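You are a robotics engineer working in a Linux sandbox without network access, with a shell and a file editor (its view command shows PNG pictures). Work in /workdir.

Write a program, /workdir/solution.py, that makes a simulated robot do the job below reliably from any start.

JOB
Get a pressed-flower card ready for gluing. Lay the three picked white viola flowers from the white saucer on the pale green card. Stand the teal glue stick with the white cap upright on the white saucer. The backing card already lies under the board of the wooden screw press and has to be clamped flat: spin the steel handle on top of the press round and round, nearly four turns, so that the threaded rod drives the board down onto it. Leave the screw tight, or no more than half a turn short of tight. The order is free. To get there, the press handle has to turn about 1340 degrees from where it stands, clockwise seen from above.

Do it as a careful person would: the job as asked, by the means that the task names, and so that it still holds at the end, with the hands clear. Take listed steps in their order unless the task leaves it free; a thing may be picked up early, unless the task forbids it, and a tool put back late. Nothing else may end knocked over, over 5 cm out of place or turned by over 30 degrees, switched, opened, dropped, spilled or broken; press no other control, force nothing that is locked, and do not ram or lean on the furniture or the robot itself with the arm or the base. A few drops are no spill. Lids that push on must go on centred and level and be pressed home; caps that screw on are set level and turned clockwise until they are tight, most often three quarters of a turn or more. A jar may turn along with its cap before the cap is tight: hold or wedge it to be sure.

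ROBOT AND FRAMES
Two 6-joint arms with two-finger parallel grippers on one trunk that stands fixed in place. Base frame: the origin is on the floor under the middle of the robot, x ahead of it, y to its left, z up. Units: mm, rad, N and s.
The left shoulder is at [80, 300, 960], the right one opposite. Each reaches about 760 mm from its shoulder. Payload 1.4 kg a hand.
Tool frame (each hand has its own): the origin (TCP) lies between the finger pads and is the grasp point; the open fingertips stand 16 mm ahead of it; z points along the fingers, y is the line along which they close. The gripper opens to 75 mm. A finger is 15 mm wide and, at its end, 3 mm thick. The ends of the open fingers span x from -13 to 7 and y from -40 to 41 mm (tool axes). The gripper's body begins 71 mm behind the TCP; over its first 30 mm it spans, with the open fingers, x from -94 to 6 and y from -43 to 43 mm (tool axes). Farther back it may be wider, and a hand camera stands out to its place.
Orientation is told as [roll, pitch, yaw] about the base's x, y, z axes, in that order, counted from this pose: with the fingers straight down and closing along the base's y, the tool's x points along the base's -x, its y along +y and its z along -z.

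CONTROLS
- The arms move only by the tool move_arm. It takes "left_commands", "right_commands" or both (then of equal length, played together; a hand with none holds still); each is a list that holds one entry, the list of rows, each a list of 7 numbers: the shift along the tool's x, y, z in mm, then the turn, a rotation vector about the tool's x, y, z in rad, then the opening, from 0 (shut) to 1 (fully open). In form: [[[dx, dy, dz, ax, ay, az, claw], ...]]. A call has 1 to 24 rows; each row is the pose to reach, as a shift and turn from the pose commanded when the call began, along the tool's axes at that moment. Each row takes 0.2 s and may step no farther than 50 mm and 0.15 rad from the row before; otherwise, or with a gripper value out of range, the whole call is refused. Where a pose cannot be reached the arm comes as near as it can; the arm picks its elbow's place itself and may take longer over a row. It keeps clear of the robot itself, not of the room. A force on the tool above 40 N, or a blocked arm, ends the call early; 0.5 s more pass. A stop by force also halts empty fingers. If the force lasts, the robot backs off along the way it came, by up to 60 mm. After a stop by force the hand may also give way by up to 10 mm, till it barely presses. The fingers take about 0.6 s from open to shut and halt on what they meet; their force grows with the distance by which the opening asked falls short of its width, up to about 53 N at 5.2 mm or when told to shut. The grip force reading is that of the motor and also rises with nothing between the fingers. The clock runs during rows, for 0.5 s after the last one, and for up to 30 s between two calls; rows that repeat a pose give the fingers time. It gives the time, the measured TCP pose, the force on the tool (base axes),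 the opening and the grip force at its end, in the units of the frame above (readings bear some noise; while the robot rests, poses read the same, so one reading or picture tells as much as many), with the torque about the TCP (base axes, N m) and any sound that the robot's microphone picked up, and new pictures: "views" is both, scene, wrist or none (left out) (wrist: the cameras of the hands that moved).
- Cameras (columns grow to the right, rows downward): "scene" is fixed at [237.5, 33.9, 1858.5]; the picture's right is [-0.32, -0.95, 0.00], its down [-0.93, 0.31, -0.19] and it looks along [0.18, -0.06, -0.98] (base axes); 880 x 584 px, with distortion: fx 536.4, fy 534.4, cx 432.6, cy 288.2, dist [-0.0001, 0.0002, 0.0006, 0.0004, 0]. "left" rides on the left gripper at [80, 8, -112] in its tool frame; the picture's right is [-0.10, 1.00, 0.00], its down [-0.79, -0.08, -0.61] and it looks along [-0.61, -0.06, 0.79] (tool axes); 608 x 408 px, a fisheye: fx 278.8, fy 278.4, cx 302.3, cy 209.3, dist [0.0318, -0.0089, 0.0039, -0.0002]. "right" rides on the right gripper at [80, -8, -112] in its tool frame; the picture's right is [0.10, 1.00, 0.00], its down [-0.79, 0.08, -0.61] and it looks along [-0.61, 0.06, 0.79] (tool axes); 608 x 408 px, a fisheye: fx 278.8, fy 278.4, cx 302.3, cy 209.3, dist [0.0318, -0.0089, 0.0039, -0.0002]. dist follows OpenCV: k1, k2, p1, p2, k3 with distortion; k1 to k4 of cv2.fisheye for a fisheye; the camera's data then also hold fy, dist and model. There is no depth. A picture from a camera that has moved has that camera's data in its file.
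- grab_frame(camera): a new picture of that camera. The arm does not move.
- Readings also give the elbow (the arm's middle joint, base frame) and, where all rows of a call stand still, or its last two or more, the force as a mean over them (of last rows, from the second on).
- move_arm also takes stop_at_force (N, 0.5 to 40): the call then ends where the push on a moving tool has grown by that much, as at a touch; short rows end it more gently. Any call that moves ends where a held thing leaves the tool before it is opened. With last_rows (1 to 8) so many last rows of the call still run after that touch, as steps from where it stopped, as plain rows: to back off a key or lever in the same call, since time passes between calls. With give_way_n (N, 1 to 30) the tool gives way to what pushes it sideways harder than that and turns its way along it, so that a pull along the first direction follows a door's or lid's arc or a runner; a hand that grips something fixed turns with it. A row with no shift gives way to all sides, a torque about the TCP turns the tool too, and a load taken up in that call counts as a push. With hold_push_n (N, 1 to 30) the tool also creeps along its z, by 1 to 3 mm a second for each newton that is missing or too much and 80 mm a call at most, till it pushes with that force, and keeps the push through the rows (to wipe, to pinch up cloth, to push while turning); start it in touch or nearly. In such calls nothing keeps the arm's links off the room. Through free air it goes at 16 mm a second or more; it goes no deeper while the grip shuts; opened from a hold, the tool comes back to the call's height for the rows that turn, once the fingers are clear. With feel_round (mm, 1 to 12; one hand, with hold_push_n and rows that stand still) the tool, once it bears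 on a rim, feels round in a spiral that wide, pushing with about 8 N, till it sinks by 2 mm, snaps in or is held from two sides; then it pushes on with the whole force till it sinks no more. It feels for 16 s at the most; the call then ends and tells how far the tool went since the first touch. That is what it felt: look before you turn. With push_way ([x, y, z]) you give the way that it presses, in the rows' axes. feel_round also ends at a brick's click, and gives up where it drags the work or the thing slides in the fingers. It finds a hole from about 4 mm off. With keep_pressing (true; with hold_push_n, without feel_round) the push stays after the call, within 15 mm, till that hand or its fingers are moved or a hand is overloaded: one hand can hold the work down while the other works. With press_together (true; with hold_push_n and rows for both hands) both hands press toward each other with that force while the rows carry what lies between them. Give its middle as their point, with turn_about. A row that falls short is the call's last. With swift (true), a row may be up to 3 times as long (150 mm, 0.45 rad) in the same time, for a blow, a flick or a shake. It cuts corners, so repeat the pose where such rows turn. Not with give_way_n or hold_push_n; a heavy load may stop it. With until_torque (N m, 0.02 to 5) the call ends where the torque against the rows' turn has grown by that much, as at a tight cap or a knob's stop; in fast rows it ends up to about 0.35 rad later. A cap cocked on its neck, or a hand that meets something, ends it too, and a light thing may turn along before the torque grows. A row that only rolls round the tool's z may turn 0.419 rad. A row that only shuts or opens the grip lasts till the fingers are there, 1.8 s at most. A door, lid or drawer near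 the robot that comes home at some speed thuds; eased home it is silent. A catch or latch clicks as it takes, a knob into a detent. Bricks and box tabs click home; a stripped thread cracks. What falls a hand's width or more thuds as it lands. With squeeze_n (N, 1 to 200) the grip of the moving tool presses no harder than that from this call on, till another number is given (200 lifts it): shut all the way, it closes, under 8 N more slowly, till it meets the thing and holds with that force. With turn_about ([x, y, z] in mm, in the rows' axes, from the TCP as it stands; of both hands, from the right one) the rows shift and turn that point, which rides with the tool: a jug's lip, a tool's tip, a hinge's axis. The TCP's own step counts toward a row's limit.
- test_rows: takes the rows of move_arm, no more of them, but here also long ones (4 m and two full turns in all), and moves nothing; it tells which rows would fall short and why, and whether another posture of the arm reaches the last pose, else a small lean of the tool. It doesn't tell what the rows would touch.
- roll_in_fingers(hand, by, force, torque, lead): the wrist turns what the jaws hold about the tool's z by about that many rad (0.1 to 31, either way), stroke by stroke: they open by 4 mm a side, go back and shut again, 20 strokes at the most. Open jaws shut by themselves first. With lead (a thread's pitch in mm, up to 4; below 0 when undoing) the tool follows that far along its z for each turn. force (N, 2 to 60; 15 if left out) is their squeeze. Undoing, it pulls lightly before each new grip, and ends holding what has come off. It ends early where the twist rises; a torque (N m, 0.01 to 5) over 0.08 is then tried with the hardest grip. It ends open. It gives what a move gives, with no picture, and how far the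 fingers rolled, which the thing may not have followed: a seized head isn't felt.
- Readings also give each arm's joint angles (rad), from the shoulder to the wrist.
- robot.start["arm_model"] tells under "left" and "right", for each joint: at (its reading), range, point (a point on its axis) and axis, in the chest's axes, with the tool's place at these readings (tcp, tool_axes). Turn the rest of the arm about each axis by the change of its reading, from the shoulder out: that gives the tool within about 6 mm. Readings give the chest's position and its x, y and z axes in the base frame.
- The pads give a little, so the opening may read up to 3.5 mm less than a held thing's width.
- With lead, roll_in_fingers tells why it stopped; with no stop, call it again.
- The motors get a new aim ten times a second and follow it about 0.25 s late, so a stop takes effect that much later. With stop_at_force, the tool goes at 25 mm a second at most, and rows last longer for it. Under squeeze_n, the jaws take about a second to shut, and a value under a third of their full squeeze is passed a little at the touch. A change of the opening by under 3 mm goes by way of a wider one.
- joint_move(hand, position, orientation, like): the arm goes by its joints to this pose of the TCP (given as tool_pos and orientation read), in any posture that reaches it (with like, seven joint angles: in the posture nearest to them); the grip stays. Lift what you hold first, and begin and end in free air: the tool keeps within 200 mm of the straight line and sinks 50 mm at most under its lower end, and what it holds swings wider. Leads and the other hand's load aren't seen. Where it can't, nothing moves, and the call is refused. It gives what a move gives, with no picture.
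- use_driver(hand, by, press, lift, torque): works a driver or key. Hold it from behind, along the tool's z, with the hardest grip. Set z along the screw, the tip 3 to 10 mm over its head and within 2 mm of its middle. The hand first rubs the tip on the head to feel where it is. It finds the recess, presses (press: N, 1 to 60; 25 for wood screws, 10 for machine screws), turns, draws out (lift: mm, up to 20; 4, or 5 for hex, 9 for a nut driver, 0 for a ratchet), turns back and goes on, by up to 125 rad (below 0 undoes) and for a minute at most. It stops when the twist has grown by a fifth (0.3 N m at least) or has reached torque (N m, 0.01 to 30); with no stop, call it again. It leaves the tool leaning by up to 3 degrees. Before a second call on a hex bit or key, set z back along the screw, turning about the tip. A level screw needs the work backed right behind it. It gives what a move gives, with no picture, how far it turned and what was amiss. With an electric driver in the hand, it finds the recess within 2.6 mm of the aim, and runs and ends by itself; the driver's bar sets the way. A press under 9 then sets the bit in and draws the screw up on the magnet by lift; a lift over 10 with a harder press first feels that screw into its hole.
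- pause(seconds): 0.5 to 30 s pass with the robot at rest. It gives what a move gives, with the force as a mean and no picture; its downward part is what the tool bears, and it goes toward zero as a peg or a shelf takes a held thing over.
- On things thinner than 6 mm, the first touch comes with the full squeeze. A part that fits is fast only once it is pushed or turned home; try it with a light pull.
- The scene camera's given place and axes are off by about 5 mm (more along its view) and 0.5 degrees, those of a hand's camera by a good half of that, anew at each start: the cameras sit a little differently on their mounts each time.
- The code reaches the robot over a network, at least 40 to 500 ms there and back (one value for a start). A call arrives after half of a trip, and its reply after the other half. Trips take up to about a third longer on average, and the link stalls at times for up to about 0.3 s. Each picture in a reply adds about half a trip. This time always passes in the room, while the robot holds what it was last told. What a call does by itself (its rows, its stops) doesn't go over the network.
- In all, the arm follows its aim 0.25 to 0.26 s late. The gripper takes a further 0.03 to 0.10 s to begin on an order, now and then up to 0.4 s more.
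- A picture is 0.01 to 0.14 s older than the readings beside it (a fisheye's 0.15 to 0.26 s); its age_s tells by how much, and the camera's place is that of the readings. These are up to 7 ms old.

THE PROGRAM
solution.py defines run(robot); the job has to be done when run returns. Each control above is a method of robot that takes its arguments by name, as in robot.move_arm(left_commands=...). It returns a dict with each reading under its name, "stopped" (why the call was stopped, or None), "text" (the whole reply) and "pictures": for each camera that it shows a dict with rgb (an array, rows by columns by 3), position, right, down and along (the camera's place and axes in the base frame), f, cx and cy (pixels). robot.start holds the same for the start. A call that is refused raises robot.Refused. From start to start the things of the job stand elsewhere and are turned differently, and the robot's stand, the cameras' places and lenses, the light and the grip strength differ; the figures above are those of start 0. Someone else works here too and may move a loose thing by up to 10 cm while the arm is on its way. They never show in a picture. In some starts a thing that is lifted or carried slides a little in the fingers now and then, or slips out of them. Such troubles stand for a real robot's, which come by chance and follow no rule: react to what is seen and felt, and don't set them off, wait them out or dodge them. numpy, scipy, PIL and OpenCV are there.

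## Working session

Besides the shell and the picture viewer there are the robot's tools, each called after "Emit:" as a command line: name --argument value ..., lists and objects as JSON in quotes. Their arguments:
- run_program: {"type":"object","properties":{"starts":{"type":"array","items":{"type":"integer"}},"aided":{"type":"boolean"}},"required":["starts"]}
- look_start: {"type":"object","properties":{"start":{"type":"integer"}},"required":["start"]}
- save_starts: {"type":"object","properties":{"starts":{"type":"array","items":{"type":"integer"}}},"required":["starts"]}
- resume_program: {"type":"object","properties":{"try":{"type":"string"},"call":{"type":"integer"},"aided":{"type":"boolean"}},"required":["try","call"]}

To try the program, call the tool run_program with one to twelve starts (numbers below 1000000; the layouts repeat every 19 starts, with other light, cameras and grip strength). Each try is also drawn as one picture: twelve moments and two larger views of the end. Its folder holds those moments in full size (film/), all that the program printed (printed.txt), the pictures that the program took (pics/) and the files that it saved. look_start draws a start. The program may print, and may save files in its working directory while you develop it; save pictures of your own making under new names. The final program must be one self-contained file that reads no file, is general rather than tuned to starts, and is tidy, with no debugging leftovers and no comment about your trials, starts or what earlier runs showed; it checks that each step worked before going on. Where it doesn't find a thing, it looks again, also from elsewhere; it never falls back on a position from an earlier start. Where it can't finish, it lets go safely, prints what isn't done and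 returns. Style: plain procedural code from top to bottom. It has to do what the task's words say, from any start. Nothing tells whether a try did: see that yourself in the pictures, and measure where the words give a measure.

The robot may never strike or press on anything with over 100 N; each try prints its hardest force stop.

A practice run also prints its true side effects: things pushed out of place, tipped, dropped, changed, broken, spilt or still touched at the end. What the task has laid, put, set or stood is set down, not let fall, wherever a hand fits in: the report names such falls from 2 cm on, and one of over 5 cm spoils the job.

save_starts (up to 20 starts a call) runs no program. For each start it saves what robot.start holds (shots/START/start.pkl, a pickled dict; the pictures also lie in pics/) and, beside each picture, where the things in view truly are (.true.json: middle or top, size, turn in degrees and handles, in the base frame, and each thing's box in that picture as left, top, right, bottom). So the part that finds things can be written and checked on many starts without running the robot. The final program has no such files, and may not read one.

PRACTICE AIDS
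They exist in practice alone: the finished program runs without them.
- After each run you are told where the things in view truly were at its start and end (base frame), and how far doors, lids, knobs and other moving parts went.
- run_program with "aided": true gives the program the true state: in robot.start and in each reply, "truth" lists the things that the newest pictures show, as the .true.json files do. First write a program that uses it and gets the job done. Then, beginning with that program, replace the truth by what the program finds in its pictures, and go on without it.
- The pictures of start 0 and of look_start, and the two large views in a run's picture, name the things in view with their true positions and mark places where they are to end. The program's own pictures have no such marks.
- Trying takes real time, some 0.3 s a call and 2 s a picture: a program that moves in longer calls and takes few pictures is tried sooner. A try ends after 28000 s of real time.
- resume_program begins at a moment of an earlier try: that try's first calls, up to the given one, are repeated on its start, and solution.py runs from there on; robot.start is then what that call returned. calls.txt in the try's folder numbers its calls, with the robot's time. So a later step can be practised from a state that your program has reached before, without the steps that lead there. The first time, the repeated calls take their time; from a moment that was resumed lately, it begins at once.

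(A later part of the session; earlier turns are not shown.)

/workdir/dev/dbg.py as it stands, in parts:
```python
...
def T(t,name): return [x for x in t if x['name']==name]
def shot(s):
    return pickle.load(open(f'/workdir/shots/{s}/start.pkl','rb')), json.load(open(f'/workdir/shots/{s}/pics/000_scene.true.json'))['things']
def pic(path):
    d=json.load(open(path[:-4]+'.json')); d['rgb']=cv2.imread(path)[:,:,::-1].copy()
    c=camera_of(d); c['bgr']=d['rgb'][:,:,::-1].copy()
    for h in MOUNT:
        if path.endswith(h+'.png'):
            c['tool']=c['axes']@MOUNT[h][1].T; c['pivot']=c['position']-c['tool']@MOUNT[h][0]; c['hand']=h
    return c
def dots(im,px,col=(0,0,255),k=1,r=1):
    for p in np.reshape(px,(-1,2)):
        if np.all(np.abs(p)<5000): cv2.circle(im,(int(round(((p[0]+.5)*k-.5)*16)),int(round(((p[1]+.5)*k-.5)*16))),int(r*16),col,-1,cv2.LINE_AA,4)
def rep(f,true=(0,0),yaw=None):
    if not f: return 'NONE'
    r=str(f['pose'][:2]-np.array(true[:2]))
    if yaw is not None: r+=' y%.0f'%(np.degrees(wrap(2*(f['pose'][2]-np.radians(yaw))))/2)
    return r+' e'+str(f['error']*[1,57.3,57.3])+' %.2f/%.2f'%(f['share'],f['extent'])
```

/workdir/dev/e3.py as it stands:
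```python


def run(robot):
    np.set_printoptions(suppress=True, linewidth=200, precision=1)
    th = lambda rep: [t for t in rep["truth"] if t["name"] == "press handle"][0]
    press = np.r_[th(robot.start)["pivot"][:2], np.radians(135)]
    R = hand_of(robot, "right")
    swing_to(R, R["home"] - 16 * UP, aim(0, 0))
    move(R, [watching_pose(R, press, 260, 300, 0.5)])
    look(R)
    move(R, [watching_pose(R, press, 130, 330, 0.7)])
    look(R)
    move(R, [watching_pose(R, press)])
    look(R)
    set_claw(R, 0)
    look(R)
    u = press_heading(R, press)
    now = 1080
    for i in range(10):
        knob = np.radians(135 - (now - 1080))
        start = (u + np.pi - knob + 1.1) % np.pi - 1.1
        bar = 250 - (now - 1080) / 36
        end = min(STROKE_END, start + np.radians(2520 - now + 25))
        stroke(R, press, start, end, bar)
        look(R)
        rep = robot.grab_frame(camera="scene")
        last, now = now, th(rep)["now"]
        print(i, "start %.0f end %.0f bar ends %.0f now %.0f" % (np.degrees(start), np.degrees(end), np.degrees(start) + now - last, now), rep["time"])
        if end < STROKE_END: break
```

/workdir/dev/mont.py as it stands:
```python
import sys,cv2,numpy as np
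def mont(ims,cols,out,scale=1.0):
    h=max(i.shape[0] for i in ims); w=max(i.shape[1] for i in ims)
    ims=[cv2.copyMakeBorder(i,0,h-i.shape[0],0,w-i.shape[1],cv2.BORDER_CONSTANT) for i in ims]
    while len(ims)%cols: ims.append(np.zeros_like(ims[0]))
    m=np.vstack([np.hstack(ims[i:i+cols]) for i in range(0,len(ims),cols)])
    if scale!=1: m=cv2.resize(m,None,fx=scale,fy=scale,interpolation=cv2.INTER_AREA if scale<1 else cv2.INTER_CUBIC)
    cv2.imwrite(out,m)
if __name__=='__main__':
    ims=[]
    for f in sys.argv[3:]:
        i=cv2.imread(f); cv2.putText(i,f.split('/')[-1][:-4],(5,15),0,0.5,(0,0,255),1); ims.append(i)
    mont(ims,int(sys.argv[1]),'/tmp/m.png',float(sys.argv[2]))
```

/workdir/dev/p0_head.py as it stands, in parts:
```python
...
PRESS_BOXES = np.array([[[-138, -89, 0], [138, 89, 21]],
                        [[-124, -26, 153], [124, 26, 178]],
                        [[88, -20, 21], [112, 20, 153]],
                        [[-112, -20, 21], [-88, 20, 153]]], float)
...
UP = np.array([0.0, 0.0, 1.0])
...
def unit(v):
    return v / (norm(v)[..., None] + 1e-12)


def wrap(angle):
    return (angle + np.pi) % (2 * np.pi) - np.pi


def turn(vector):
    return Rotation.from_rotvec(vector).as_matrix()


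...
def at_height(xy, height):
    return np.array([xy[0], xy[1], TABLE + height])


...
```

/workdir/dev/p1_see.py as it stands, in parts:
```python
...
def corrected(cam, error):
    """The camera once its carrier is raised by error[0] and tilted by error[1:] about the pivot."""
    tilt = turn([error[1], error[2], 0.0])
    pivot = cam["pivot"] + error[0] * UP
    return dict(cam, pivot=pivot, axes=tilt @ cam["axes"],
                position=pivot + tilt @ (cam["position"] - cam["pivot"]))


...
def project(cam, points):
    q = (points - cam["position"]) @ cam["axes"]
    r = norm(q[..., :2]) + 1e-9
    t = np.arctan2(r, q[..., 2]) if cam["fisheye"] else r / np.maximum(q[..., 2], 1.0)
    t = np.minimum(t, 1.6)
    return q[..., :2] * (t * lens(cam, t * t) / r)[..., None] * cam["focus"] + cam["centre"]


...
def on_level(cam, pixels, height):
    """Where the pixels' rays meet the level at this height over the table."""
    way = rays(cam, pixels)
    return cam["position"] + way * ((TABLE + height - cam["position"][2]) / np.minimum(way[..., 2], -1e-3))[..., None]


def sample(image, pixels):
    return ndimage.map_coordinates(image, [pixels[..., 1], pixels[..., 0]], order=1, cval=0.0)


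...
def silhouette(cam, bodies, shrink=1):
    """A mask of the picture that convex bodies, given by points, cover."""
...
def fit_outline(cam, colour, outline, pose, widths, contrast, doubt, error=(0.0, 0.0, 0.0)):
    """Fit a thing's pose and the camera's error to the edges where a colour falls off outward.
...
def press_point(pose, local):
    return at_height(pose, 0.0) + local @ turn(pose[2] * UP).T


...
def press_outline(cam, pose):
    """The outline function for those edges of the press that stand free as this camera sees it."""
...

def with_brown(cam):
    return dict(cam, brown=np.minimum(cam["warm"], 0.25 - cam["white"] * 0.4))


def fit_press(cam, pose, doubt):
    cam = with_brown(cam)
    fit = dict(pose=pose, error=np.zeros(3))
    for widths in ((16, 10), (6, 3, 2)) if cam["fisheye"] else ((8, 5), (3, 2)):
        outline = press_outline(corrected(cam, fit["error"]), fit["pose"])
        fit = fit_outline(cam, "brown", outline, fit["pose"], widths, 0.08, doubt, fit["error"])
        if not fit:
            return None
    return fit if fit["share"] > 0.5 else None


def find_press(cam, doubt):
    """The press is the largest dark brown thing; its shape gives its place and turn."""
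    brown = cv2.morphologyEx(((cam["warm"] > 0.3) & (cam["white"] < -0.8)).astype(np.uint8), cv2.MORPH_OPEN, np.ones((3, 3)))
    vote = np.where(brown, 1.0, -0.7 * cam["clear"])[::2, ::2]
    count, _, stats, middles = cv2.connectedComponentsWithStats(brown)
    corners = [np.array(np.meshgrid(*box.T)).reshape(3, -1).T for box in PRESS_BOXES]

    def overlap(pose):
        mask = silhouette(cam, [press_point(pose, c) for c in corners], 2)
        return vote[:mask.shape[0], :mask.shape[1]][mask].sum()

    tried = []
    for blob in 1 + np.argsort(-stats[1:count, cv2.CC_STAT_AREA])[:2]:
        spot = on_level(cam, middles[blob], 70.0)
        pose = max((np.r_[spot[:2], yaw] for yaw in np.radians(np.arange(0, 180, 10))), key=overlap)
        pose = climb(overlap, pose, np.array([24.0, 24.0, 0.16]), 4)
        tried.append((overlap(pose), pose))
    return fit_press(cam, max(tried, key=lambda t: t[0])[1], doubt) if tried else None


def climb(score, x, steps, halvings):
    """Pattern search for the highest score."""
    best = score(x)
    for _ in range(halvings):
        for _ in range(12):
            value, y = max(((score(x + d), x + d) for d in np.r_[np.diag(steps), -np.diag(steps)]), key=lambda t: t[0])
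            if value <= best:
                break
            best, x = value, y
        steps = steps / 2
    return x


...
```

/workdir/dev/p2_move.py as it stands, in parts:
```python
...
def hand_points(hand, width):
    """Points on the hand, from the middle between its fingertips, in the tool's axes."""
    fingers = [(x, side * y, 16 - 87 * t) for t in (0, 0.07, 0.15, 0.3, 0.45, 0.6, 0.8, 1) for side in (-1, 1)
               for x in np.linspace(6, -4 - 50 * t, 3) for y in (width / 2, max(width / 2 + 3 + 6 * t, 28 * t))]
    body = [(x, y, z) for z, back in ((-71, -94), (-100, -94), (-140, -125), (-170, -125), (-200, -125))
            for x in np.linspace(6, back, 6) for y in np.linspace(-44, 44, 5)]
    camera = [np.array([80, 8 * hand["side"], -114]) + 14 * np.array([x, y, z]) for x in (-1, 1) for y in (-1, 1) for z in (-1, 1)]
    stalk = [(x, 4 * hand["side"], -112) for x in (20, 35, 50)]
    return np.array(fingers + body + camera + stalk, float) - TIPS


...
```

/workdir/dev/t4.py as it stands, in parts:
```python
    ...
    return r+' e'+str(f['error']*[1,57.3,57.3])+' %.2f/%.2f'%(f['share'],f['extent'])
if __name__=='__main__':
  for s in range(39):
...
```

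Emit:
run_program --starts '[1]' --aided true

```text
start 1: the program crashed; ended at 24 s after 14 calls; force stops 0; side effects: none; picture: runs/005_start1/film.png
truly, at the start (base frame, mm): picked viola flower middle [407.0, 202.0, 769.0], turned 135.0 degrees; green mount board top [512.0, -14.0, 761.0], turned -132.0 degrees; picked viola flower middle [414.0, 159.0, 769.0], turned 135.0 degrees; picked viola flower middle [449.0, 194.0, 769.0], turned 135.0 degrees; glue stick middle [382.0, 42.0, 802.0], turned 135.0 degrees; saucer middle [424.0, 184.0, 770.0], turned 135.0 degrees; press handle middle [683.0, -103.0, 981.0], turned to 1080.0 degrees (shut 0.0, open 2520.0); charcoal pencil middle [414.0, 440.0, 847.0], turned 57.0 degrees; pencil with a brown lead middle [440.0, 425.0, 834.0], turned -121.0 degrees; eight-b graphite pencil middle [422.0, 434.0, 842.0], turned -95.0 degrees; pencil with a grey lead middle [453.0, 424.0, 833.0], turned -87.0 degrees; four-b graphite pencil middle [408.0, 453.0, 844.0], turned -159.0 degrees; pencil with a slate grey lead middle [416.0, 453.0, 844.0], turned -122.0 degrees; ebony graphite pencil middle [405.0, 461.0, 850.0], turned -171.0 degrees; pencil with a yellow lead middle [432.0, 447.0, 821.0], turned -99.0 degrees; two-b graphite pencil middle [405.0, 469.0, 847.0], turned 1.0 degrees
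truly, at the end (base frame, mm): picked viola flower middle [407.0, 202.0, 769.0], turned 135.0 degrees; green mount board top [512.0, -14.0, 761.0], turned -132.0 degrees; picked viola flower middle [414.0, 159.0, 769.0], turned 135.0 degrees; picked viola flower middle [449.0, 194.0, 769.0], turned 135.0 degrees; glue stick middle [382.0, 42.0, 802.0], turned 135.0 degrees; saucer middle [424.0, 184.0, 770.0], turned 135.0 degrees; press handle middle [701.0, -102.0, 979.0], turned to 1160.9 degrees (shut 0.0, open 2520.0); charcoal pencil middle [414.0, 440.0, 847.0], turned 57.0 degrees; pencil with a brown lead middle [440.0, 425.0, 834.0], turned -121.0 degrees; eight-b graphite pencil middle [422.0, 434.0, 842.0], turned -95.0 degrees; pencil with a grey lead middle [453.0, 424.0, 833.0], turned -87.0 degrees; four-b graphite pencil middle [408.0, 453.0, 844.0], turned -159.0 degrees; pencil with a slate grey lead middle [416.0, 453.0, 844.0], turned -122.0 degrees; ebony graphite pencil middle [405.0, 461.0, 850.0], turned -171.0 degrees; pencil with a yellow lead middle [432.0, 447.0, 821.0], turned -99.0 degrees; two-b graphite pencil middle [405.0, 469.0, 847.0], turned 1.0 degrees
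truly, parts that move: press handle turns from 0 (shut) to 2520 (open) degrees: 1080 at the start, 1080 to 1160.9 on the way, 1160.9 at the end
   end [-5.2  5.5  5.9] [-14.5  -5.6  -2.6]
Traceback (most recent call last):
  File "solution.py", line 581, in run
    print(i, "start %.0f end %.0f bar ends %.0f now %.0f" % (np.degrees(start), np.degrees(end), np.degrees(start) + now - last, now), rep["time"])
                                                                                                                                       ~~~^^^^^^^^
KeyError: 'time'
```

```bash
cd /workdir/dev; sed -i 's/, rep\["time"\])/, list(rep) if i == 0 else "")/' e3.py; cat p0_head.py p1_see.py p2_move.py p3_press.py e3.py > ../solution.py
```

```text
(no output)
```

Emit:
run_program --starts '[1,13]' --aided true

```text
start 1: the program ran to its end; ended at 137 s after 61 calls; force stops 0; side effects: none; picture: runs/006_start1/film.png
truly, at the start (base frame, mm): picked viola flower middle [407.0, 202.0, 769.0], turned 135.0 degrees; green mount board top [512.0, -14.0, 761.0], turned -132.0 degrees; picked viola flower middle [414.0, 159.0, 769.0], turned 135.0 degrees; picked viola flower middle [449.0, 194.0, 769.0], turned 135.0 degrees; glue stick middle [382.0, 42.0, 802.0], turned 135.0 degrees; saucer middle [424.0, 184.0, 770.0], turned 135.0 degrees; press handle middle [683.0, -103.0, 981.0], turned to 1080.0 degrees (shut 0.0, open 2520.0); charcoal pencil middle [414.0, 440.0, 847.0], turned 57.0 degrees; pencil with a brown lead middle [440.0, 425.0, 834.0], turned -121.0 degrees; eight-b graphite pencil middle [422.0, 434.0, 842.0], turned -95.0 degrees; pencil with a grey lead middle [453.0, 424.0, 833.0], turned -87.0 degrees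; four-b graphite pencil middle [408.0, 453.0, 844.0], turned -159.0 degrees; pencil with a slate grey lead middle [416.0, 453.0, 844.0], turned -122.0 degrees; ebony graphite pencil middle [405.0, 461.0, 850.0], turned -171.0 degrees; pencil with a yellow lead middle [432.0, 447.0, 821.0], turned -99.0 degrees; two-b graphite pencil middle [405.0, 469.0, 847.0], turned 1.0 degrees
truly, at the end (base frame, mm): picked viola flower middle [407.0, 202.0, 769.0], turned 135.0 degrees; green mount board top [512.0, -14.0, 761.0], turned -132.0 degrees; picked viola flower middle [414.0, 159.0, 769.0], turned 135.0 degrees; picked viola flower middle [449.0, 194.0, 769.0], turned 135.0 degrees; glue stick middle [382.0, 42.0, 802.0], turned 135.0 degrees; saucer middle [424.0, 184.0, 770.0], turned 135.0 degrees; press handle middle [680.0, -110.0, 942.0], turned to 2487.1 degrees (shut 0.0, open 2520.0); pencil with a brown lead middle [440.0, 425.0, 834.0], turned -121.0 degrees; charcoal pencil middle [414.0, 440.0, 847.0], turned 57.0 degrees; eight-b graphite pencil middle [422.0, 434.0, 842.0], turned -95.0 degrees; pencil with a grey lead middle [453.0, 424.0, 833.0], turned -87.0 degrees; four-b graphite pencil middle [408.0, 453.0, 844.0], turned -159.0 degrees; pencil with a slate grey lead middle [416.0, 453.0, 844.0], turned -122.0 degrees; ebony graphite pencil middle [405.0, 461.0, 850.0], turned -171.0 degrees; pencil with a yellow lead middle [432.0, 447.0, 821.0], turned -99.0 degrees; two-b graphite pencil middle [405.0, 469.0, 847.0], turned 1.0 degrees
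truly, parts that move: press handle turns from 0 (shut) to 2520 (open) degrees: 1080 at the start, 1080 to 2487.1 on the way, 2487.1 at the end
   end [-5.5  5.1  5.8] [-10.1  -3.6  -1.1]
0 start 61 end 150 bar ends 143 now 1161 ['stopped', 'text', 'taken', 'truth', 'pictures']
   end [-10.5   8.4  -7.8] [-10.6  -2.2  -0.2]
1 start -37 end 150 bar ends 133 now 1332 
   end [-11.6  16.7  -5.6] [-0.8  0.9  1.9]
2 start -47 end 150 bar ends 130 now 1508 
   end [-9.7  7.6 -6.1] [-11.9  -2.9  -1.1]
3 start -50 end 150 bar ends 136 now 1694 
   end [-11.4  16.3  -6. ] [-7.  -1.1 -1.4]
4 start -44 end 150 bar ends 130 now 1868 
   end [-10.2   8.4  -5.6] [-11.9  -4.2  -2.9]
5 start -50 end 150 bar ends 135 now 2054 
   end [-11.6  16.   -6.6] [-8.6 -1.2 -1.2]
6 start -45 end 150 bar ends 130 now 2229 
   end [-10.5   8.1  -6.2] [5.7 3.5 1.7]
7 start -50 end 150 bar ends 135 now 2413 
   end [-56.8 -58.2 -11.9] [-10.9  -9.1  11.4]
8 start -45 end 86 bar ends 29 now 2487

start 13: the program ran to its end; ended at 124 s after 61 calls; force stops 0; side effects: none; picture: runs/006_start13/film.png
truly, at the start (base frame, mm): picked viola flower middle [265.0, 202.0, 769.0], turned 135.0 degrees; green mount board top [406.0, 71.0, 761.0], turned -131.0 degrees; picked viola flower middle [272.0, 159.0, 769.0], turned 135.0 degrees; picked viola flower middle [308.0, 194.0, 769.0], turned 135.0 degrees; glue stick middle [240.0, 42.0, 802.0], turned 135.0 degrees; saucer middle [283.0, 184.0, 770.0], turned 135.0 degrees; press handle middle [542.0, -103.0, 981.0], turned to 1080.0 degrees (shut 0.0, open 2520.0); pencil with a green lead middle [346.0, 440.0, 838.0], turned 18.0 degrees; pencil with a grey lead middle [312.0, 424.0, 833.0], turned -87.0 degrees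; pencil with a violet lead middle [355.0, 456.0, 842.0], turned -23.0 degrees; pencil with a brown lead middle [298.0, 425.0, 834.0], turned -121.0 degrees; pencil with a sky blue lead middle [357.0, 464.0, 843.0], turned -4.0 degrees; eight-b graphite pencil middle [281.0, 434.0, 842.0], turned -95.0 degrees; charcoal pencil middle [273.0, 440.0, 847.0], turned 57.0 degrees; pencil with a light blue lead middle [343.0, 474.0, 827.0], turned 32.0 degrees; pencil with an orange lead middle [334.0, 475.0, 826.0], turned 36.0 degrees
truly, at the end (base frame, mm): picked viola flower middle [265.0, 202.0, 769.0], turned 135.0 degrees; green mount board top [406.0, 71.0, 761.0], turned -131.0 degrees; picked viola flower middle [272.0, 159.0, 769.0], turned 135.0 degrees; picked viola flower middle [308.0, 194.0, 769.0], turned 135.0 degrees; glue stick middle [240.0, 42.0, 802.0], turned 135.0 degrees; saucer middle [283.0, 184.0, 770.0], turned 135.0 degrees; press handle middle [538.0, -110.0, 942.0], turned to 2487.5 degrees (shut 0.0, open 2520.0); pencil with a green lead middle [346.0, 440.0, 838.0], turned 18.0 degrees; pencil with a grey lead middle [312.0, 424.0, 833.0], turned -87.0 degrees; pencil with a violet lead middle [355.0, 456.0, 842.0], turned -23.0 degrees; pencil with a brown lead middle [298.0, 425.0, 834.0], turned -121.0 degrees; pencil with a sky blue lead middle [357.0, 464.0, 843.0], turned -4.0 degrees; eight-b graphite pencil middle [281.0, 434.0, 842.0], turned -95.0 degrees; charcoal pencil middle [273.0, 440.0, 847.0], turned 57.0 degrees; pencil with a light blue lead middle [343.0, 474.0, 827.0], turned 32.0 degrees; pencil with an orange lead middle [334.0, 475.0, 826.0], turned 36.0 degrees
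truly, parts that move: press handle turns from 0 (shut) to 2520 (open) degrees: 1080 at the start, 1080 to 2487.5 on the way, 2487.5 at the end; press platen slides from 0 (shut) to 70 (open) mm: 32.3 at the start, 32.3 to 69.1 on the way, 69.1 at the end
   end [-10.3   3.1   0.6] [2.  2.3 2.8]
0 start 66 end 150 bar ends 150 now 1164 ['stopped', 'text', 'taken', 'truth', 'pictures']
   end [-9.3  2.6 -0.2] [-10.1  -3.3  -2.5]
1 start -30 end 150 bar ends 151 now 1345 
   end [-9.8  2.8  0.8] [-7.3 -2.4 -1.5]
2 start -29 end 150 bar ends 150 now 1524 
   end [-8.   2.3 -0.4] [-10.5  -4.6  -1.7]
3 start -30 end 150 bar ends 152 now 1706 
   end [-8.8  3.6  1.1] [-4.9 -1.4 -1.1]
4 start -28 end 150 bar ends 150 now 1884 
   end [-8.7  2.2 -0.1] [-10.4  -5.1  -4.4]
5 start -30 end 150 bar ends 152 now 2066 
   end [-8.2  3.5  0.6] [-9.6 -4.9 -3.2]
6 start -28 end 150 bar ends 151 now 2246 
   end [-8.4  3.9 -0.1] [-8.  -3.7 -2.5]
7 start -29 end 150 bar ends 151 now 2425 
   end [-18.9 -57.   -4.8] [-16.7 -18.    3. ]
8 start -29 end 91 bar ends 33 now 2488
```

```bash
cd /workdir/dev; ls ../runs/006_start1/pics | grep png | tr '\n' ' '; python3 mont.py 3 0.85 $(ls ../runs/006_start1/pics/*_right.png | sed -n '2,7p') $(ls ../runs/006_start13/pics/*_right.png | sed -n '2p;3p;4p;6p;7p;14p')
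```

```text
000_left.png 000_right.png 000_scene.png 003_right.png 006_right.png 008_right.png 011_right.png 016_right.png 017_scene.png 024_right.png 025_scene.png 032_right.png 033_scene.png 040_right.png 041_scene.png 048_right.png 049_scene.png 056_right.png 057_scene.png 063_right.png 064_scene.png 070_right.png 071_scene.png 076_right.png 077_scene.png 
```

View /tmp/m.png

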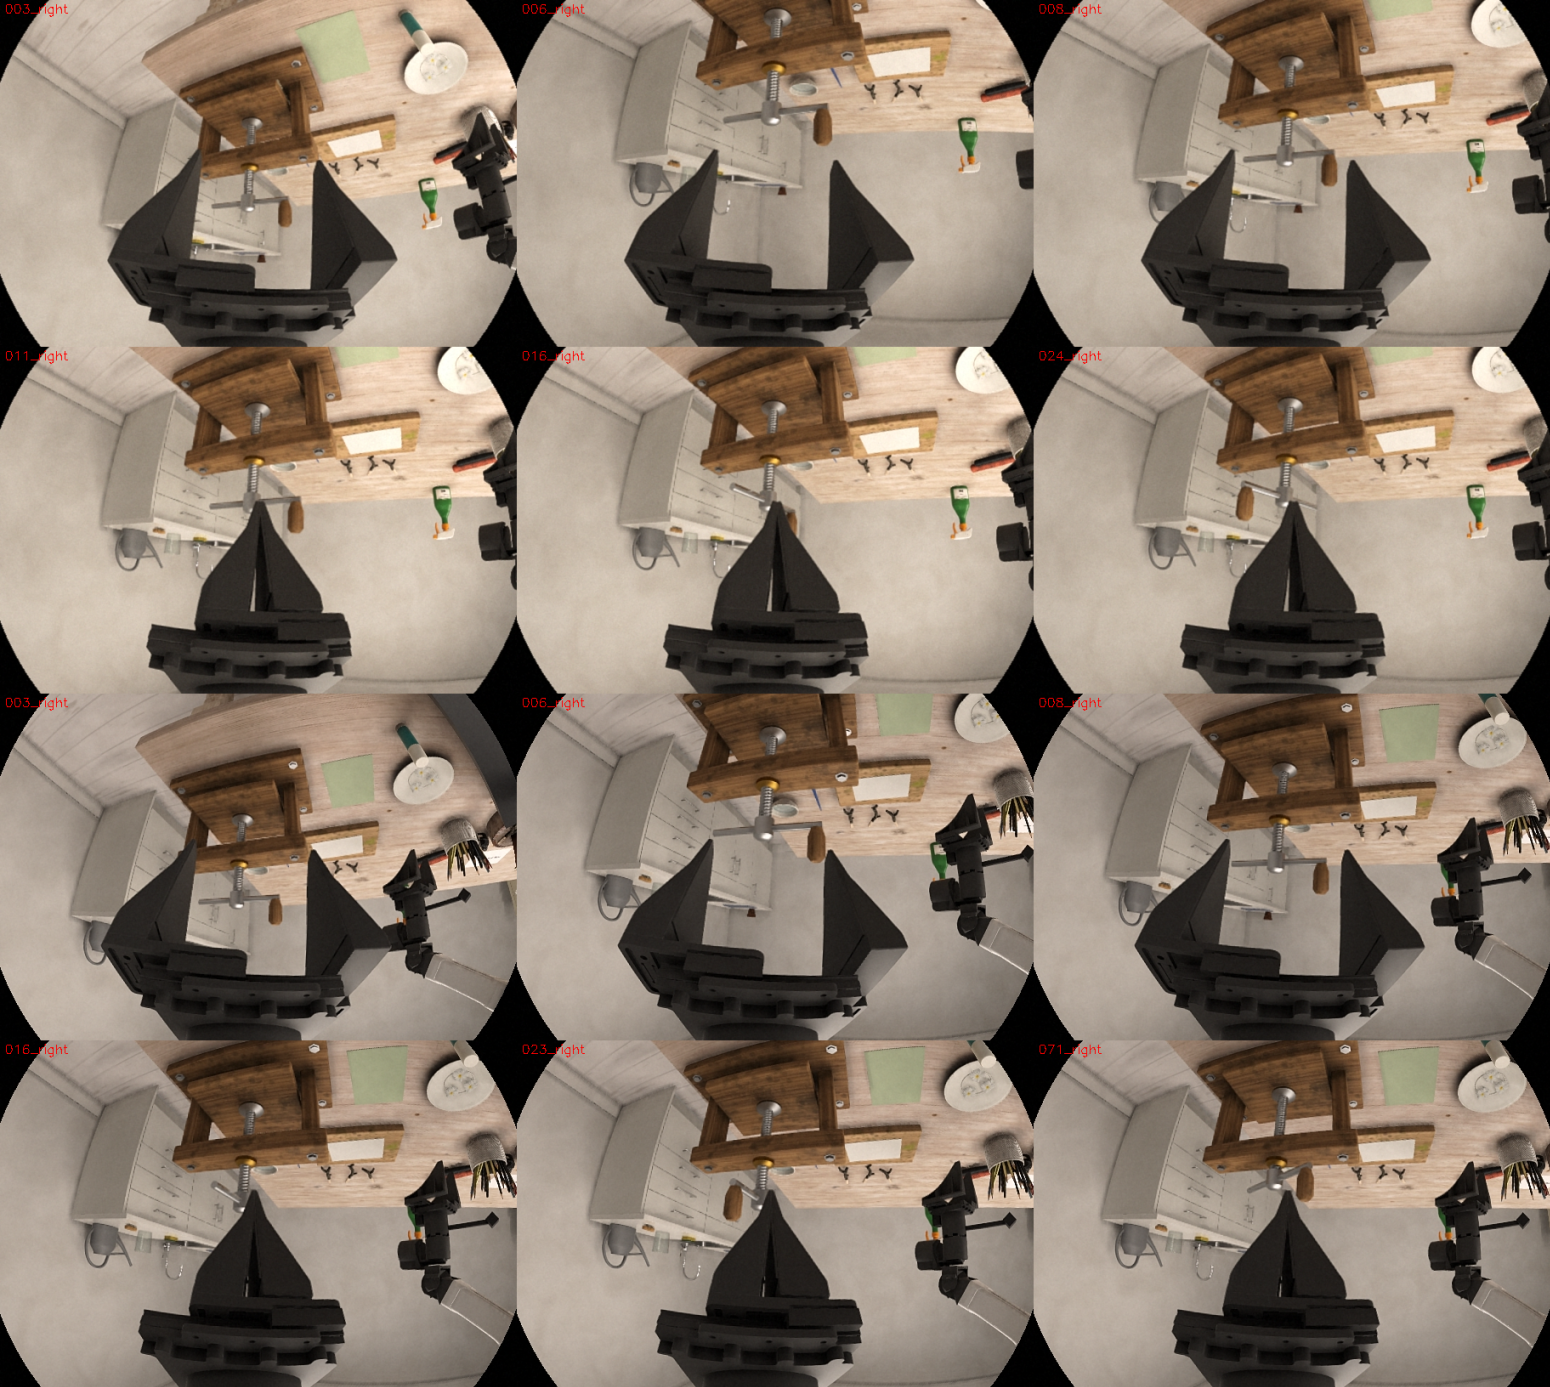

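```bash
cd /workdir/dev; python3 - <<'EOF'
s=open('p1_see.py').read()
a=s.index('def with_brown'); b=s.index('def climb')
new='''def with_brown(cam):
    return dict(cam, brown=np.minimum(cam["warm"], 0.25 - cam["white"] * 0.4))


def press_cover(cam):
    """A function that tells how well the press at some pose, seen with some error, covers the dark brown."""
    vote = (np.clip((with_brown(cam)["brown"] - 0.33) / 0.1, -0.8, 1.0) * cam["clear"])[::2, ::2]
    corners = [np.array(np.meshgrid(*box.T)).reshape(3, -1).T for box in PRESS_BOXES]

    def cover(pose, error=(0.0, 0.0, 0.0)):
        mask = silhouette(corrected(cam, error), [press_point(pose, c) for c in corners], 2)
        return vote[:mask.shape[0], :mask.shape[1]][mask].sum()

    return cover


def fit_press(cam, pose, doubt, error=(0.0, 0.0, 0.0)):
    cam = with_brown(cam)
    fit = dict(pose=pose, error=error)
    for widths in ((8, 5), (3, 2)):
        outline = press_outline(corrected(cam, fit["error"]), fit["pose"])
        fit = fit_outline(cam, "brown", outline, fit["pose"], widths, 0.08, doubt, fit["error"])
        if not fit:
            return None
    return fit if fit["share"] > 0.5 else None


def find_press(cam, doubt):
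    """The press is the largest dark brown thing; its shape gives its place and turn."""
    brown = cv2.morphologyEx(((cam["warm"] > 0.3) & (cam["white"] < -0.8)).astype(np.uint8), cv2.MORPH_OPEN, np.ones((3, 3)))
    count, _, stats, middles = cv2.connectedComponentsWithStats(brown)
    cover, tried = press_cover(cam), []
    for blob in 1 + np.argsort(-stats[1:count, cv2.CC_STAT_AREA])[:2]:
        spot = on_level(cam, middles[blob], 70.0)
        pose = max((np.r_[spot[:2], yaw] for yaw in np.radians(np.arange(0, 180, 10))), key=cover)
        tried.append(climb(cover, pose, np.array([24.0, 24.0, 0.16]), 4))
    return fit_press(cam, max(tried, key=cover), doubt) if tried else None


def refind_press(cam, pose, doubt):
    """Find the press from close by, where it is roughly known and the camera's tilt is not."""
    cover = press_cover(cam)
    x = climb(lambda x: cover(x[:3], np.r_[0, x[3:]]), np.r_[pose, 0, 0], np.array([12.0, 12.0, 0.05, 0.04, 0.04]), 3)
    return fit_press(cam, x[:3], doubt, np.r_[0, x[3:]])


'''
open('p1_see.py','w').write(s[:a]+new+s[b:])
s=open('p2_move.py').read()
s=s.replace("for y in (width / 2, max(width / 2 + 3 + 6 * t, 28 * t))]","for y in (width / 2, width / 2 + 3 + 25 * t)]")
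open('p2_move.py','w').write(s)
EOF
cat > t9.py <<'EOF'
from dbg import *
def show(c,f,k=3,half=120):
    v=corrected(c,f['error']); m=project(v,at_height(f['pose'],130)).astype(int)
    im=cv2.resize(c['bgr'],None,fx=k,fy=k,interpolation=cv2.INTER_CUBIC)
    dots(im,project(v,press_outline(v,f['pose'])(f['pose'])[0]),k=k,r=1.6,col=(255,0,0))
    im=cv2.copyMakeBorder(im,800,800,800,800,cv2.BORDER_CONSTANT)
    return im[800+(m[1]-half)*k:800+(m[1]+half)*k,800+(m[0]-half)*k:800+(m[0]+half)*k]
if __name__=='__main__':
  ims=[]
  for run,P in (('006_start1',[693,-113]),('006_start13',[552,-113])):
    P=np.r_[P,np.radians(135)]
    for i,f in enumerate(sorted(glob.glob(f'/workdir/runs/{run}/pics/0*_right.png'))[1:]):
        c=pic(f); t0=time.time()
        fit=refind_press(c,P+[8,-8,0.03],(5,0.07))
        print(f[-13:],rep(fit,P,135),'%.1fs'%(time.time()-t0))
        if i in (0,2) and fit: ims.append(show(c,fit))
  mont(ims,2,'/tmp/m.png')
EOF
python3 t9.py
```

```text
003_right.png [-2.2  1. ] y1 e[ 8.9 -0.3 -0.8] 0.86/0.77 0.1s
006_right.png [ 4.6 -0.5] y1 e[-1.9  1.1 -2.4] 0.82/0.48 0.1s
008_right.png [-0.1 -4.3] y2 e[ 4.4 -0.4 -1.2] 0.80/0.64 0.1s
011_right.png [-0.6 -4. ] y2 e[ 4.9 -0.2 -1.1] 0.82/0.65 0.1s
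016_right.png [ 0.8 -5.7] y2 e[ 3.9 -0.2 -1.3] 0.81/0.66 0.1s
024_right.png [ 0.3 -6.4] y2 e[ 4.6 -0.4 -1.1] 0.82/0.67 0.1s
032_right.png [-0.5 -5.5] y2 e[ 4.9 -0.2 -1. ] 0.82/0.67 0.1s
040_right.png [-0.9 -5.5] y2 e[ 5.4 -0.3 -0.9] 0.77/0.64 0.1s
048_right.png [ 1.2 -5.3] y2 e[ 4.1 -0.2 -1.3] 0.80/0.65 0.0s
056_right.png [ 0.8 -6.2] y2 e[ 4.1 -0.3 -1.3] 0.80/0.65 0.0s
063_right.png [ 0.2 -6.1] y2 e[ 4.5 -0.2 -1.1] 0.75/0.60 0.1s
070_right.png [ 0.4 -6.5] y2 e[ 4.6 -0.4 -1.2] 0.77/0.64 0.1s
076_right.png [-0.1 -5.7] y1 e[ 4.5 -0.1 -1.1] 0.80/0.64 0.1s
003_right.png [  1.1 -17.6] y-2 e[ 3.6 -1.5  2.4] 0.89/0.67 0.1s
006_right.png [ 7.4 -7.1] y-2 e[-8.2 -0.5  0.4] 0.81/0.53 0.0s
008_right.png [  5.6 -12.1] y-2 e[-6.8 -0.8  0.7] 0.90/0.67 0.0s
011_right.png [  5.6 -12.6] y-2 e[-6.9 -0.8  0.7] 0.91/0.68 0.0s
016_right.png [  5.8 -12.9] y-2 e[-7.2 -0.7  0.7] 0.84/0.63 0.0s
023_right.png [  5.  -13.9] y-2 e[-6.6 -0.9  0.8] 0.86/0.63 0.0s
030_right.png [  5.6 -13.1] y-2 e[-7.  -0.8  0.7] 0.89/0.66 0.0s
037_right.png [  5.  -13.1] y-2 e[-6.5 -0.7  0.7] 0.90/0.67 0.0s
044_right.png [  4.2 -13.6] y-2 e[-5.9 -0.8  0.8] 0.85/0.64 0.0s
051_right.png [  5.  -12.8] y-2 e[-6.8 -0.7  0.7] 0.86/0.64 0.0s
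058_right.png [  4.2 -13.4] y-2 e[-5.8 -0.9  0.7] 0.87/0.64 0.0s
065_right.png [  5.3 -12.8] y-2 e[-6.4 -0.7  0.6] 0.82/0.59 0.0s
071_right.png [  4.9 -14.8] y-3 e[-5.1 -0.6  0.6] 0.83/0.61 0.0s
```

View /tmp/m.png

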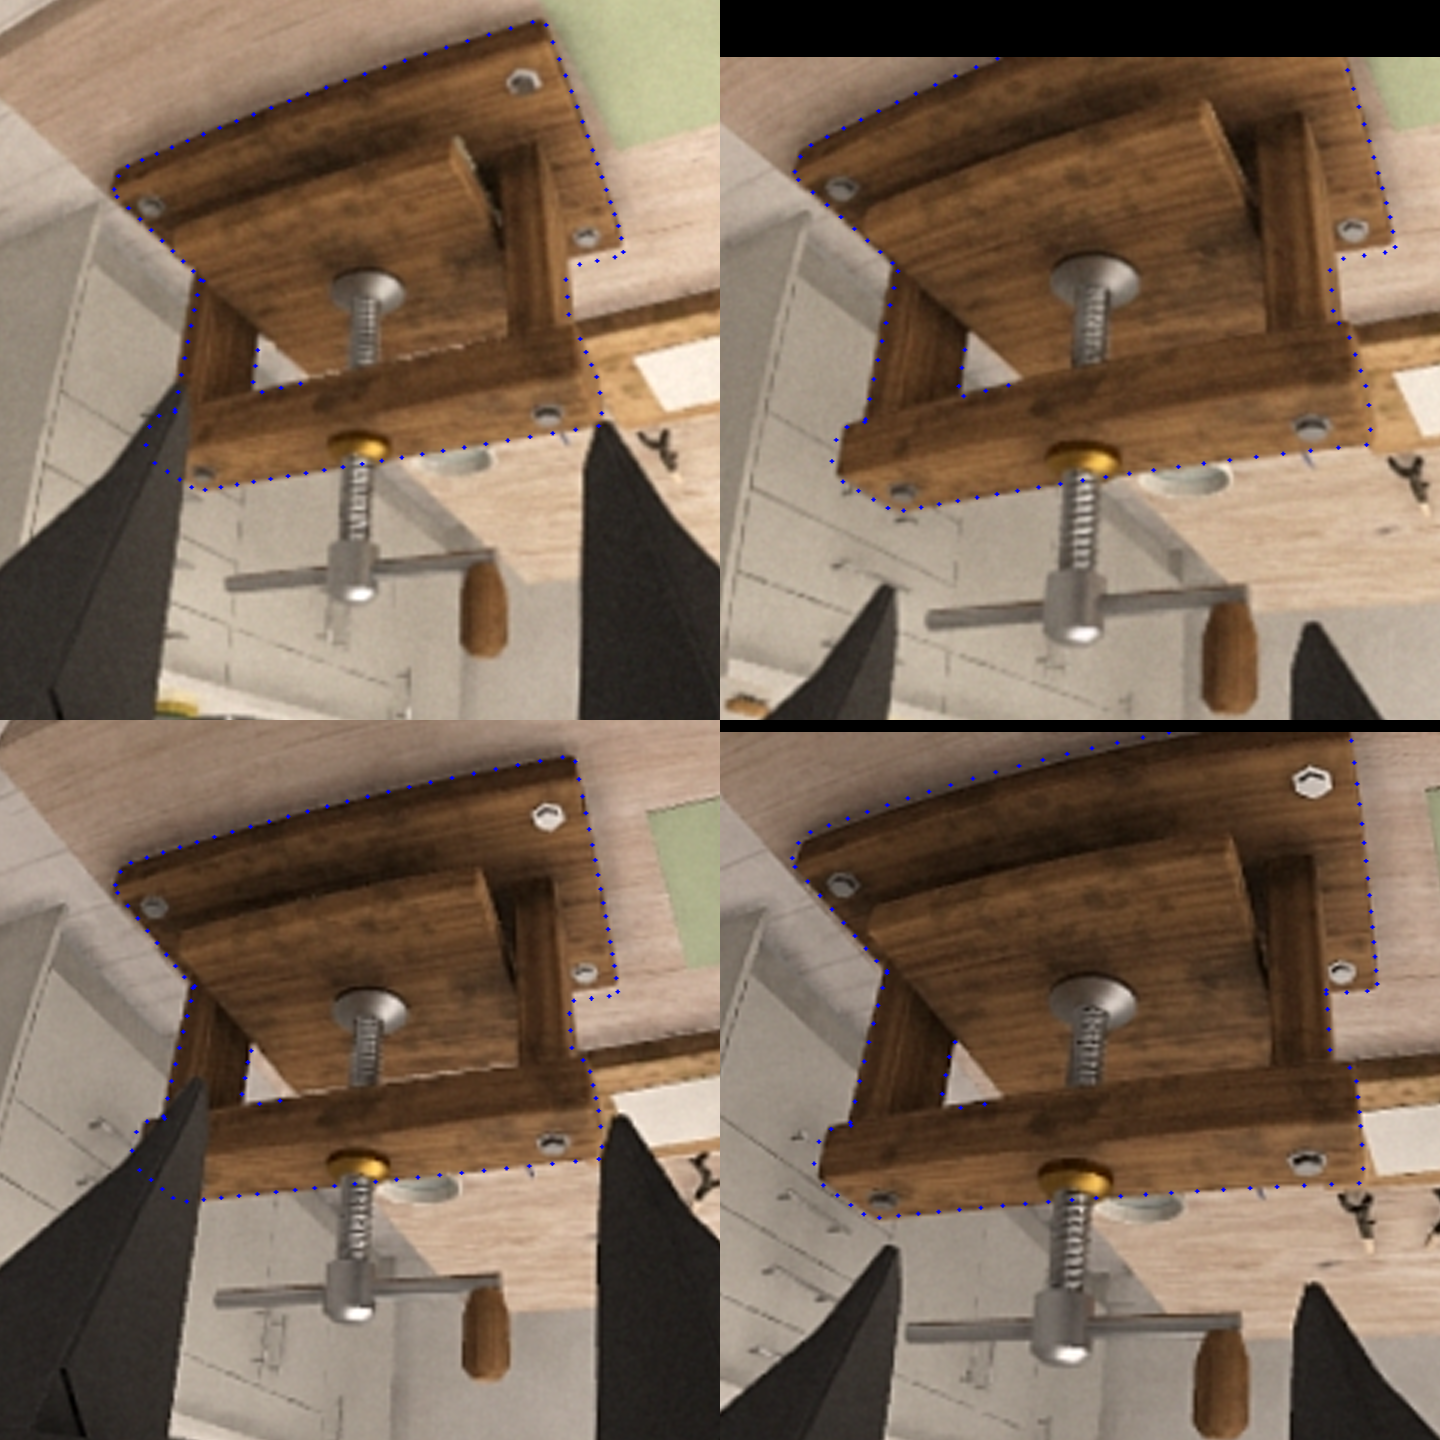

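```bash
cd /workdir/dev; cat > t10.py <<'EOF'
import dbg
from dbg import *
def boxes(d):
    bx,by,bt,mx,my,mb,mt,ui,uo,uy=d
    return np.array([[[-bx,-by,0],[bx,by,bt]],[[-mx,-my,mb],[mx,my,mt]],[[ui,-uy,bt],[uo,uy,mb]],[[-uo,-uy,bt],[-ui,uy,mb]]],float)
d0=np.array([138,89,21,124,26,153,178,88,112,20.])
cams=[]
for run,P in (('006_start1',[693,-113]),('006_start13',[552,-113])):
    fs=sorted(glob.glob(f'/workdir/runs/{run}/pics/0*_right.png'))
    for f in fs[1:4]+fs[-2:]: cams.append((pic(f),np.r_[P,np.radians(135)],run))
    fs=sorted(glob.glob(f'/workdir/runs/{run}/pics/0*_scene.png'))
    for f in fs[-1:]: cams.append((pic(f),np.r_[P,np.radians(135)],None))
for s in range(0,19,2):
    _,t=shot(s); cams.append((pic(f'/workdir/shots/{s}/pics/000_scene.png'),np.r_[T(t,'press handle')[0]['pivot'][:2],np.radians(135)],None))
d=d0.copy()
for it in range(3):
    dbg.PRESS_BOXES[:]=boxes(d)
    B=boxes(d); obs=[]; x0=[]
    for c,P,run in cams:
        fit=refind_press(c,P,(5,0.07)) if run else find_press(c,(1,0.001))
        v=corrected(c,fit['error']); pose=fit['pose']
        if abs(wrap(pose[2]-P[2]))>2: pose[2]+=np.pi
        o=press_outline(v,pose)(pose)
        here,ahead,outside=(project(v,p) for p in o)
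        across=unit(ahead-here)[:,::-1]*[1,-1]; across*=np.sign(np.sum(across*(outside-here),1))[:,None]
        steps=np.arange(-4,4.01,.25); pr=here[:,None]+across[:,None]*steps[:,None]
        val=sample(with_brown(c)['brown'],pr); clear=(sample(c['clear'],pr)>.9).all(1)
        fall=val[:,:-10]-val[:,10:]; st=steps[5:-5]; b=fall.argmax(1); pk=fall.max(1)
        w=np.clip(fall-.6*pk[:,None],0,None)*(abs(st-st[b][:,None])<2); e=here+across*((w*st).sum(1)/(w.sum(1)+1e-9))[:,None]
        ok=clear&(pk>.12)
        loc=(o[0]-at_height(pose,0))@turn(pose[2]*UP)
        which=np.argmin([np.maximum(np.maximum(lo-loc,loc-hi),0).sum(1) for lo,hi in B],0)
        fr=(loc-B[which,0])/(B[which,1]-B[which,0])
        obs.append((c,which[ok],fr[ok],e[ok],across[ok],run)); x0.append(np.r_[pose,fit['error']])
    def res(x):
        B=boxes(x[:10]); out=[(x[:10]-d0)/10]; lifts={}
        for (c,w,fr,e,a,run),p in zip(obs,x[10:].reshape(-1,6)):
            m=project(corrected(c,p[3:]),press_point(p[:3],B[w,0]+fr*(B[w,1]-B[w,0])))
            out.append(((m-e)*a).sum(1)*2); out.append(p[3:]/([5,.07,.07] if run else [7,.009,.009]))
            if run: lifts.setdefault(run,[]).append(p[3])
        for l in lifts.values(): out.append((np.array(l)-np.mean(l))/1.5)
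        return np.concatenate(out)
    r=least_squares(res,np.r_[d,np.ravel(x0)],loss='soft_l1',x_scale='jac',max_nfev=25)
    d=r.x[:10]; print(d,np.median(abs(r.fun))/2)
for (c,P,run),p in zip(cams,r.x[10:].reshape(-1,6)): print(run,p[:2]-P[:2],'%.1f'%np.degrees(wrap(p[2]-P[2])),p[3:]*[1,57.3,57.3])
EOF
python3 t10.py
```

```text
[139.3  89.3  19.2 124.2  26.3 150.2 177.6  92.3 113.8  23.1] 0.18560048016055053
[139.3  89.2  19.8 124.3  26.2 150.2 178.   93.4 113.7  23.9] 0.17897393244886206
[139.3  89.2  19.8 124.3  26.2 150.2 178.   93.3 113.8  23.9] 0.17705541563649174
006_start1 [9.2 9.9] 1.4 [ 1.1  1.5 -2.6]
006_start1 [9.2 5.4] 1.0 [ 1.9  1.6 -2.3]
006_start1 [8.9 4.8] 1.6 [ 1.9  1.2 -2.4]
006_start1 [9.7 2.9] 1.3 [ 1.8  1.3 -2.5]
006_start1 [8.9 2.6] 1.1 [ 2.2  1.4 -2.3]
None [9.2 0.1] 0.3 [15.  -0.1 -0.2]
006_start13 [12.6 -8.2] -1.8 [-3.   0.2  0.6]
006_start13 [ 9.8 -3.2] -2.0 [-3.9 -0.3  0.8]
006_start13 [11.4 -6.8] -2.1 [-4.6 -0.4  0.6]
006_start13 [11.2 -7.9] -2.2 [-4.3 -0.4  0.5]
006_start13 [ 11.5 -10. ] -2.5 [-3.3 -0.3  0.3]
None [-1.4  1.2] -0.1 [-6.2 -0.4 -0. ]
None [-2.  -7.1] 0.7 [ 0.6 -0.8  0.7]
None [ 1.7 -1. ] -0.0 [-3.8  0.1  0.1]
None [-18.2  -8. ] 0.2 [ 6.3 -0.4  1.3]
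None [-0.6 -2.9] 0.1 [ 7.1 -0.4  0.2]
None [-17.9 -11.5] 0.2 [-5.1 -0.3  1. ]
None [ 1.7 -9.3] 0.3 [ 5.9 -0.5  0.3]
None [2.3 3.7] 0.1 [ 3.  -0.4 -0.1]
None [9.3 3.9] -0.4 [-3.6 -0.  -0.5]
None [ -6.6 -11. ] 0.1 [ 1.4 -0.2  0.3]
None [-7.3 -3.5] 0.4 [-5.6 -0.6  0.1]
```

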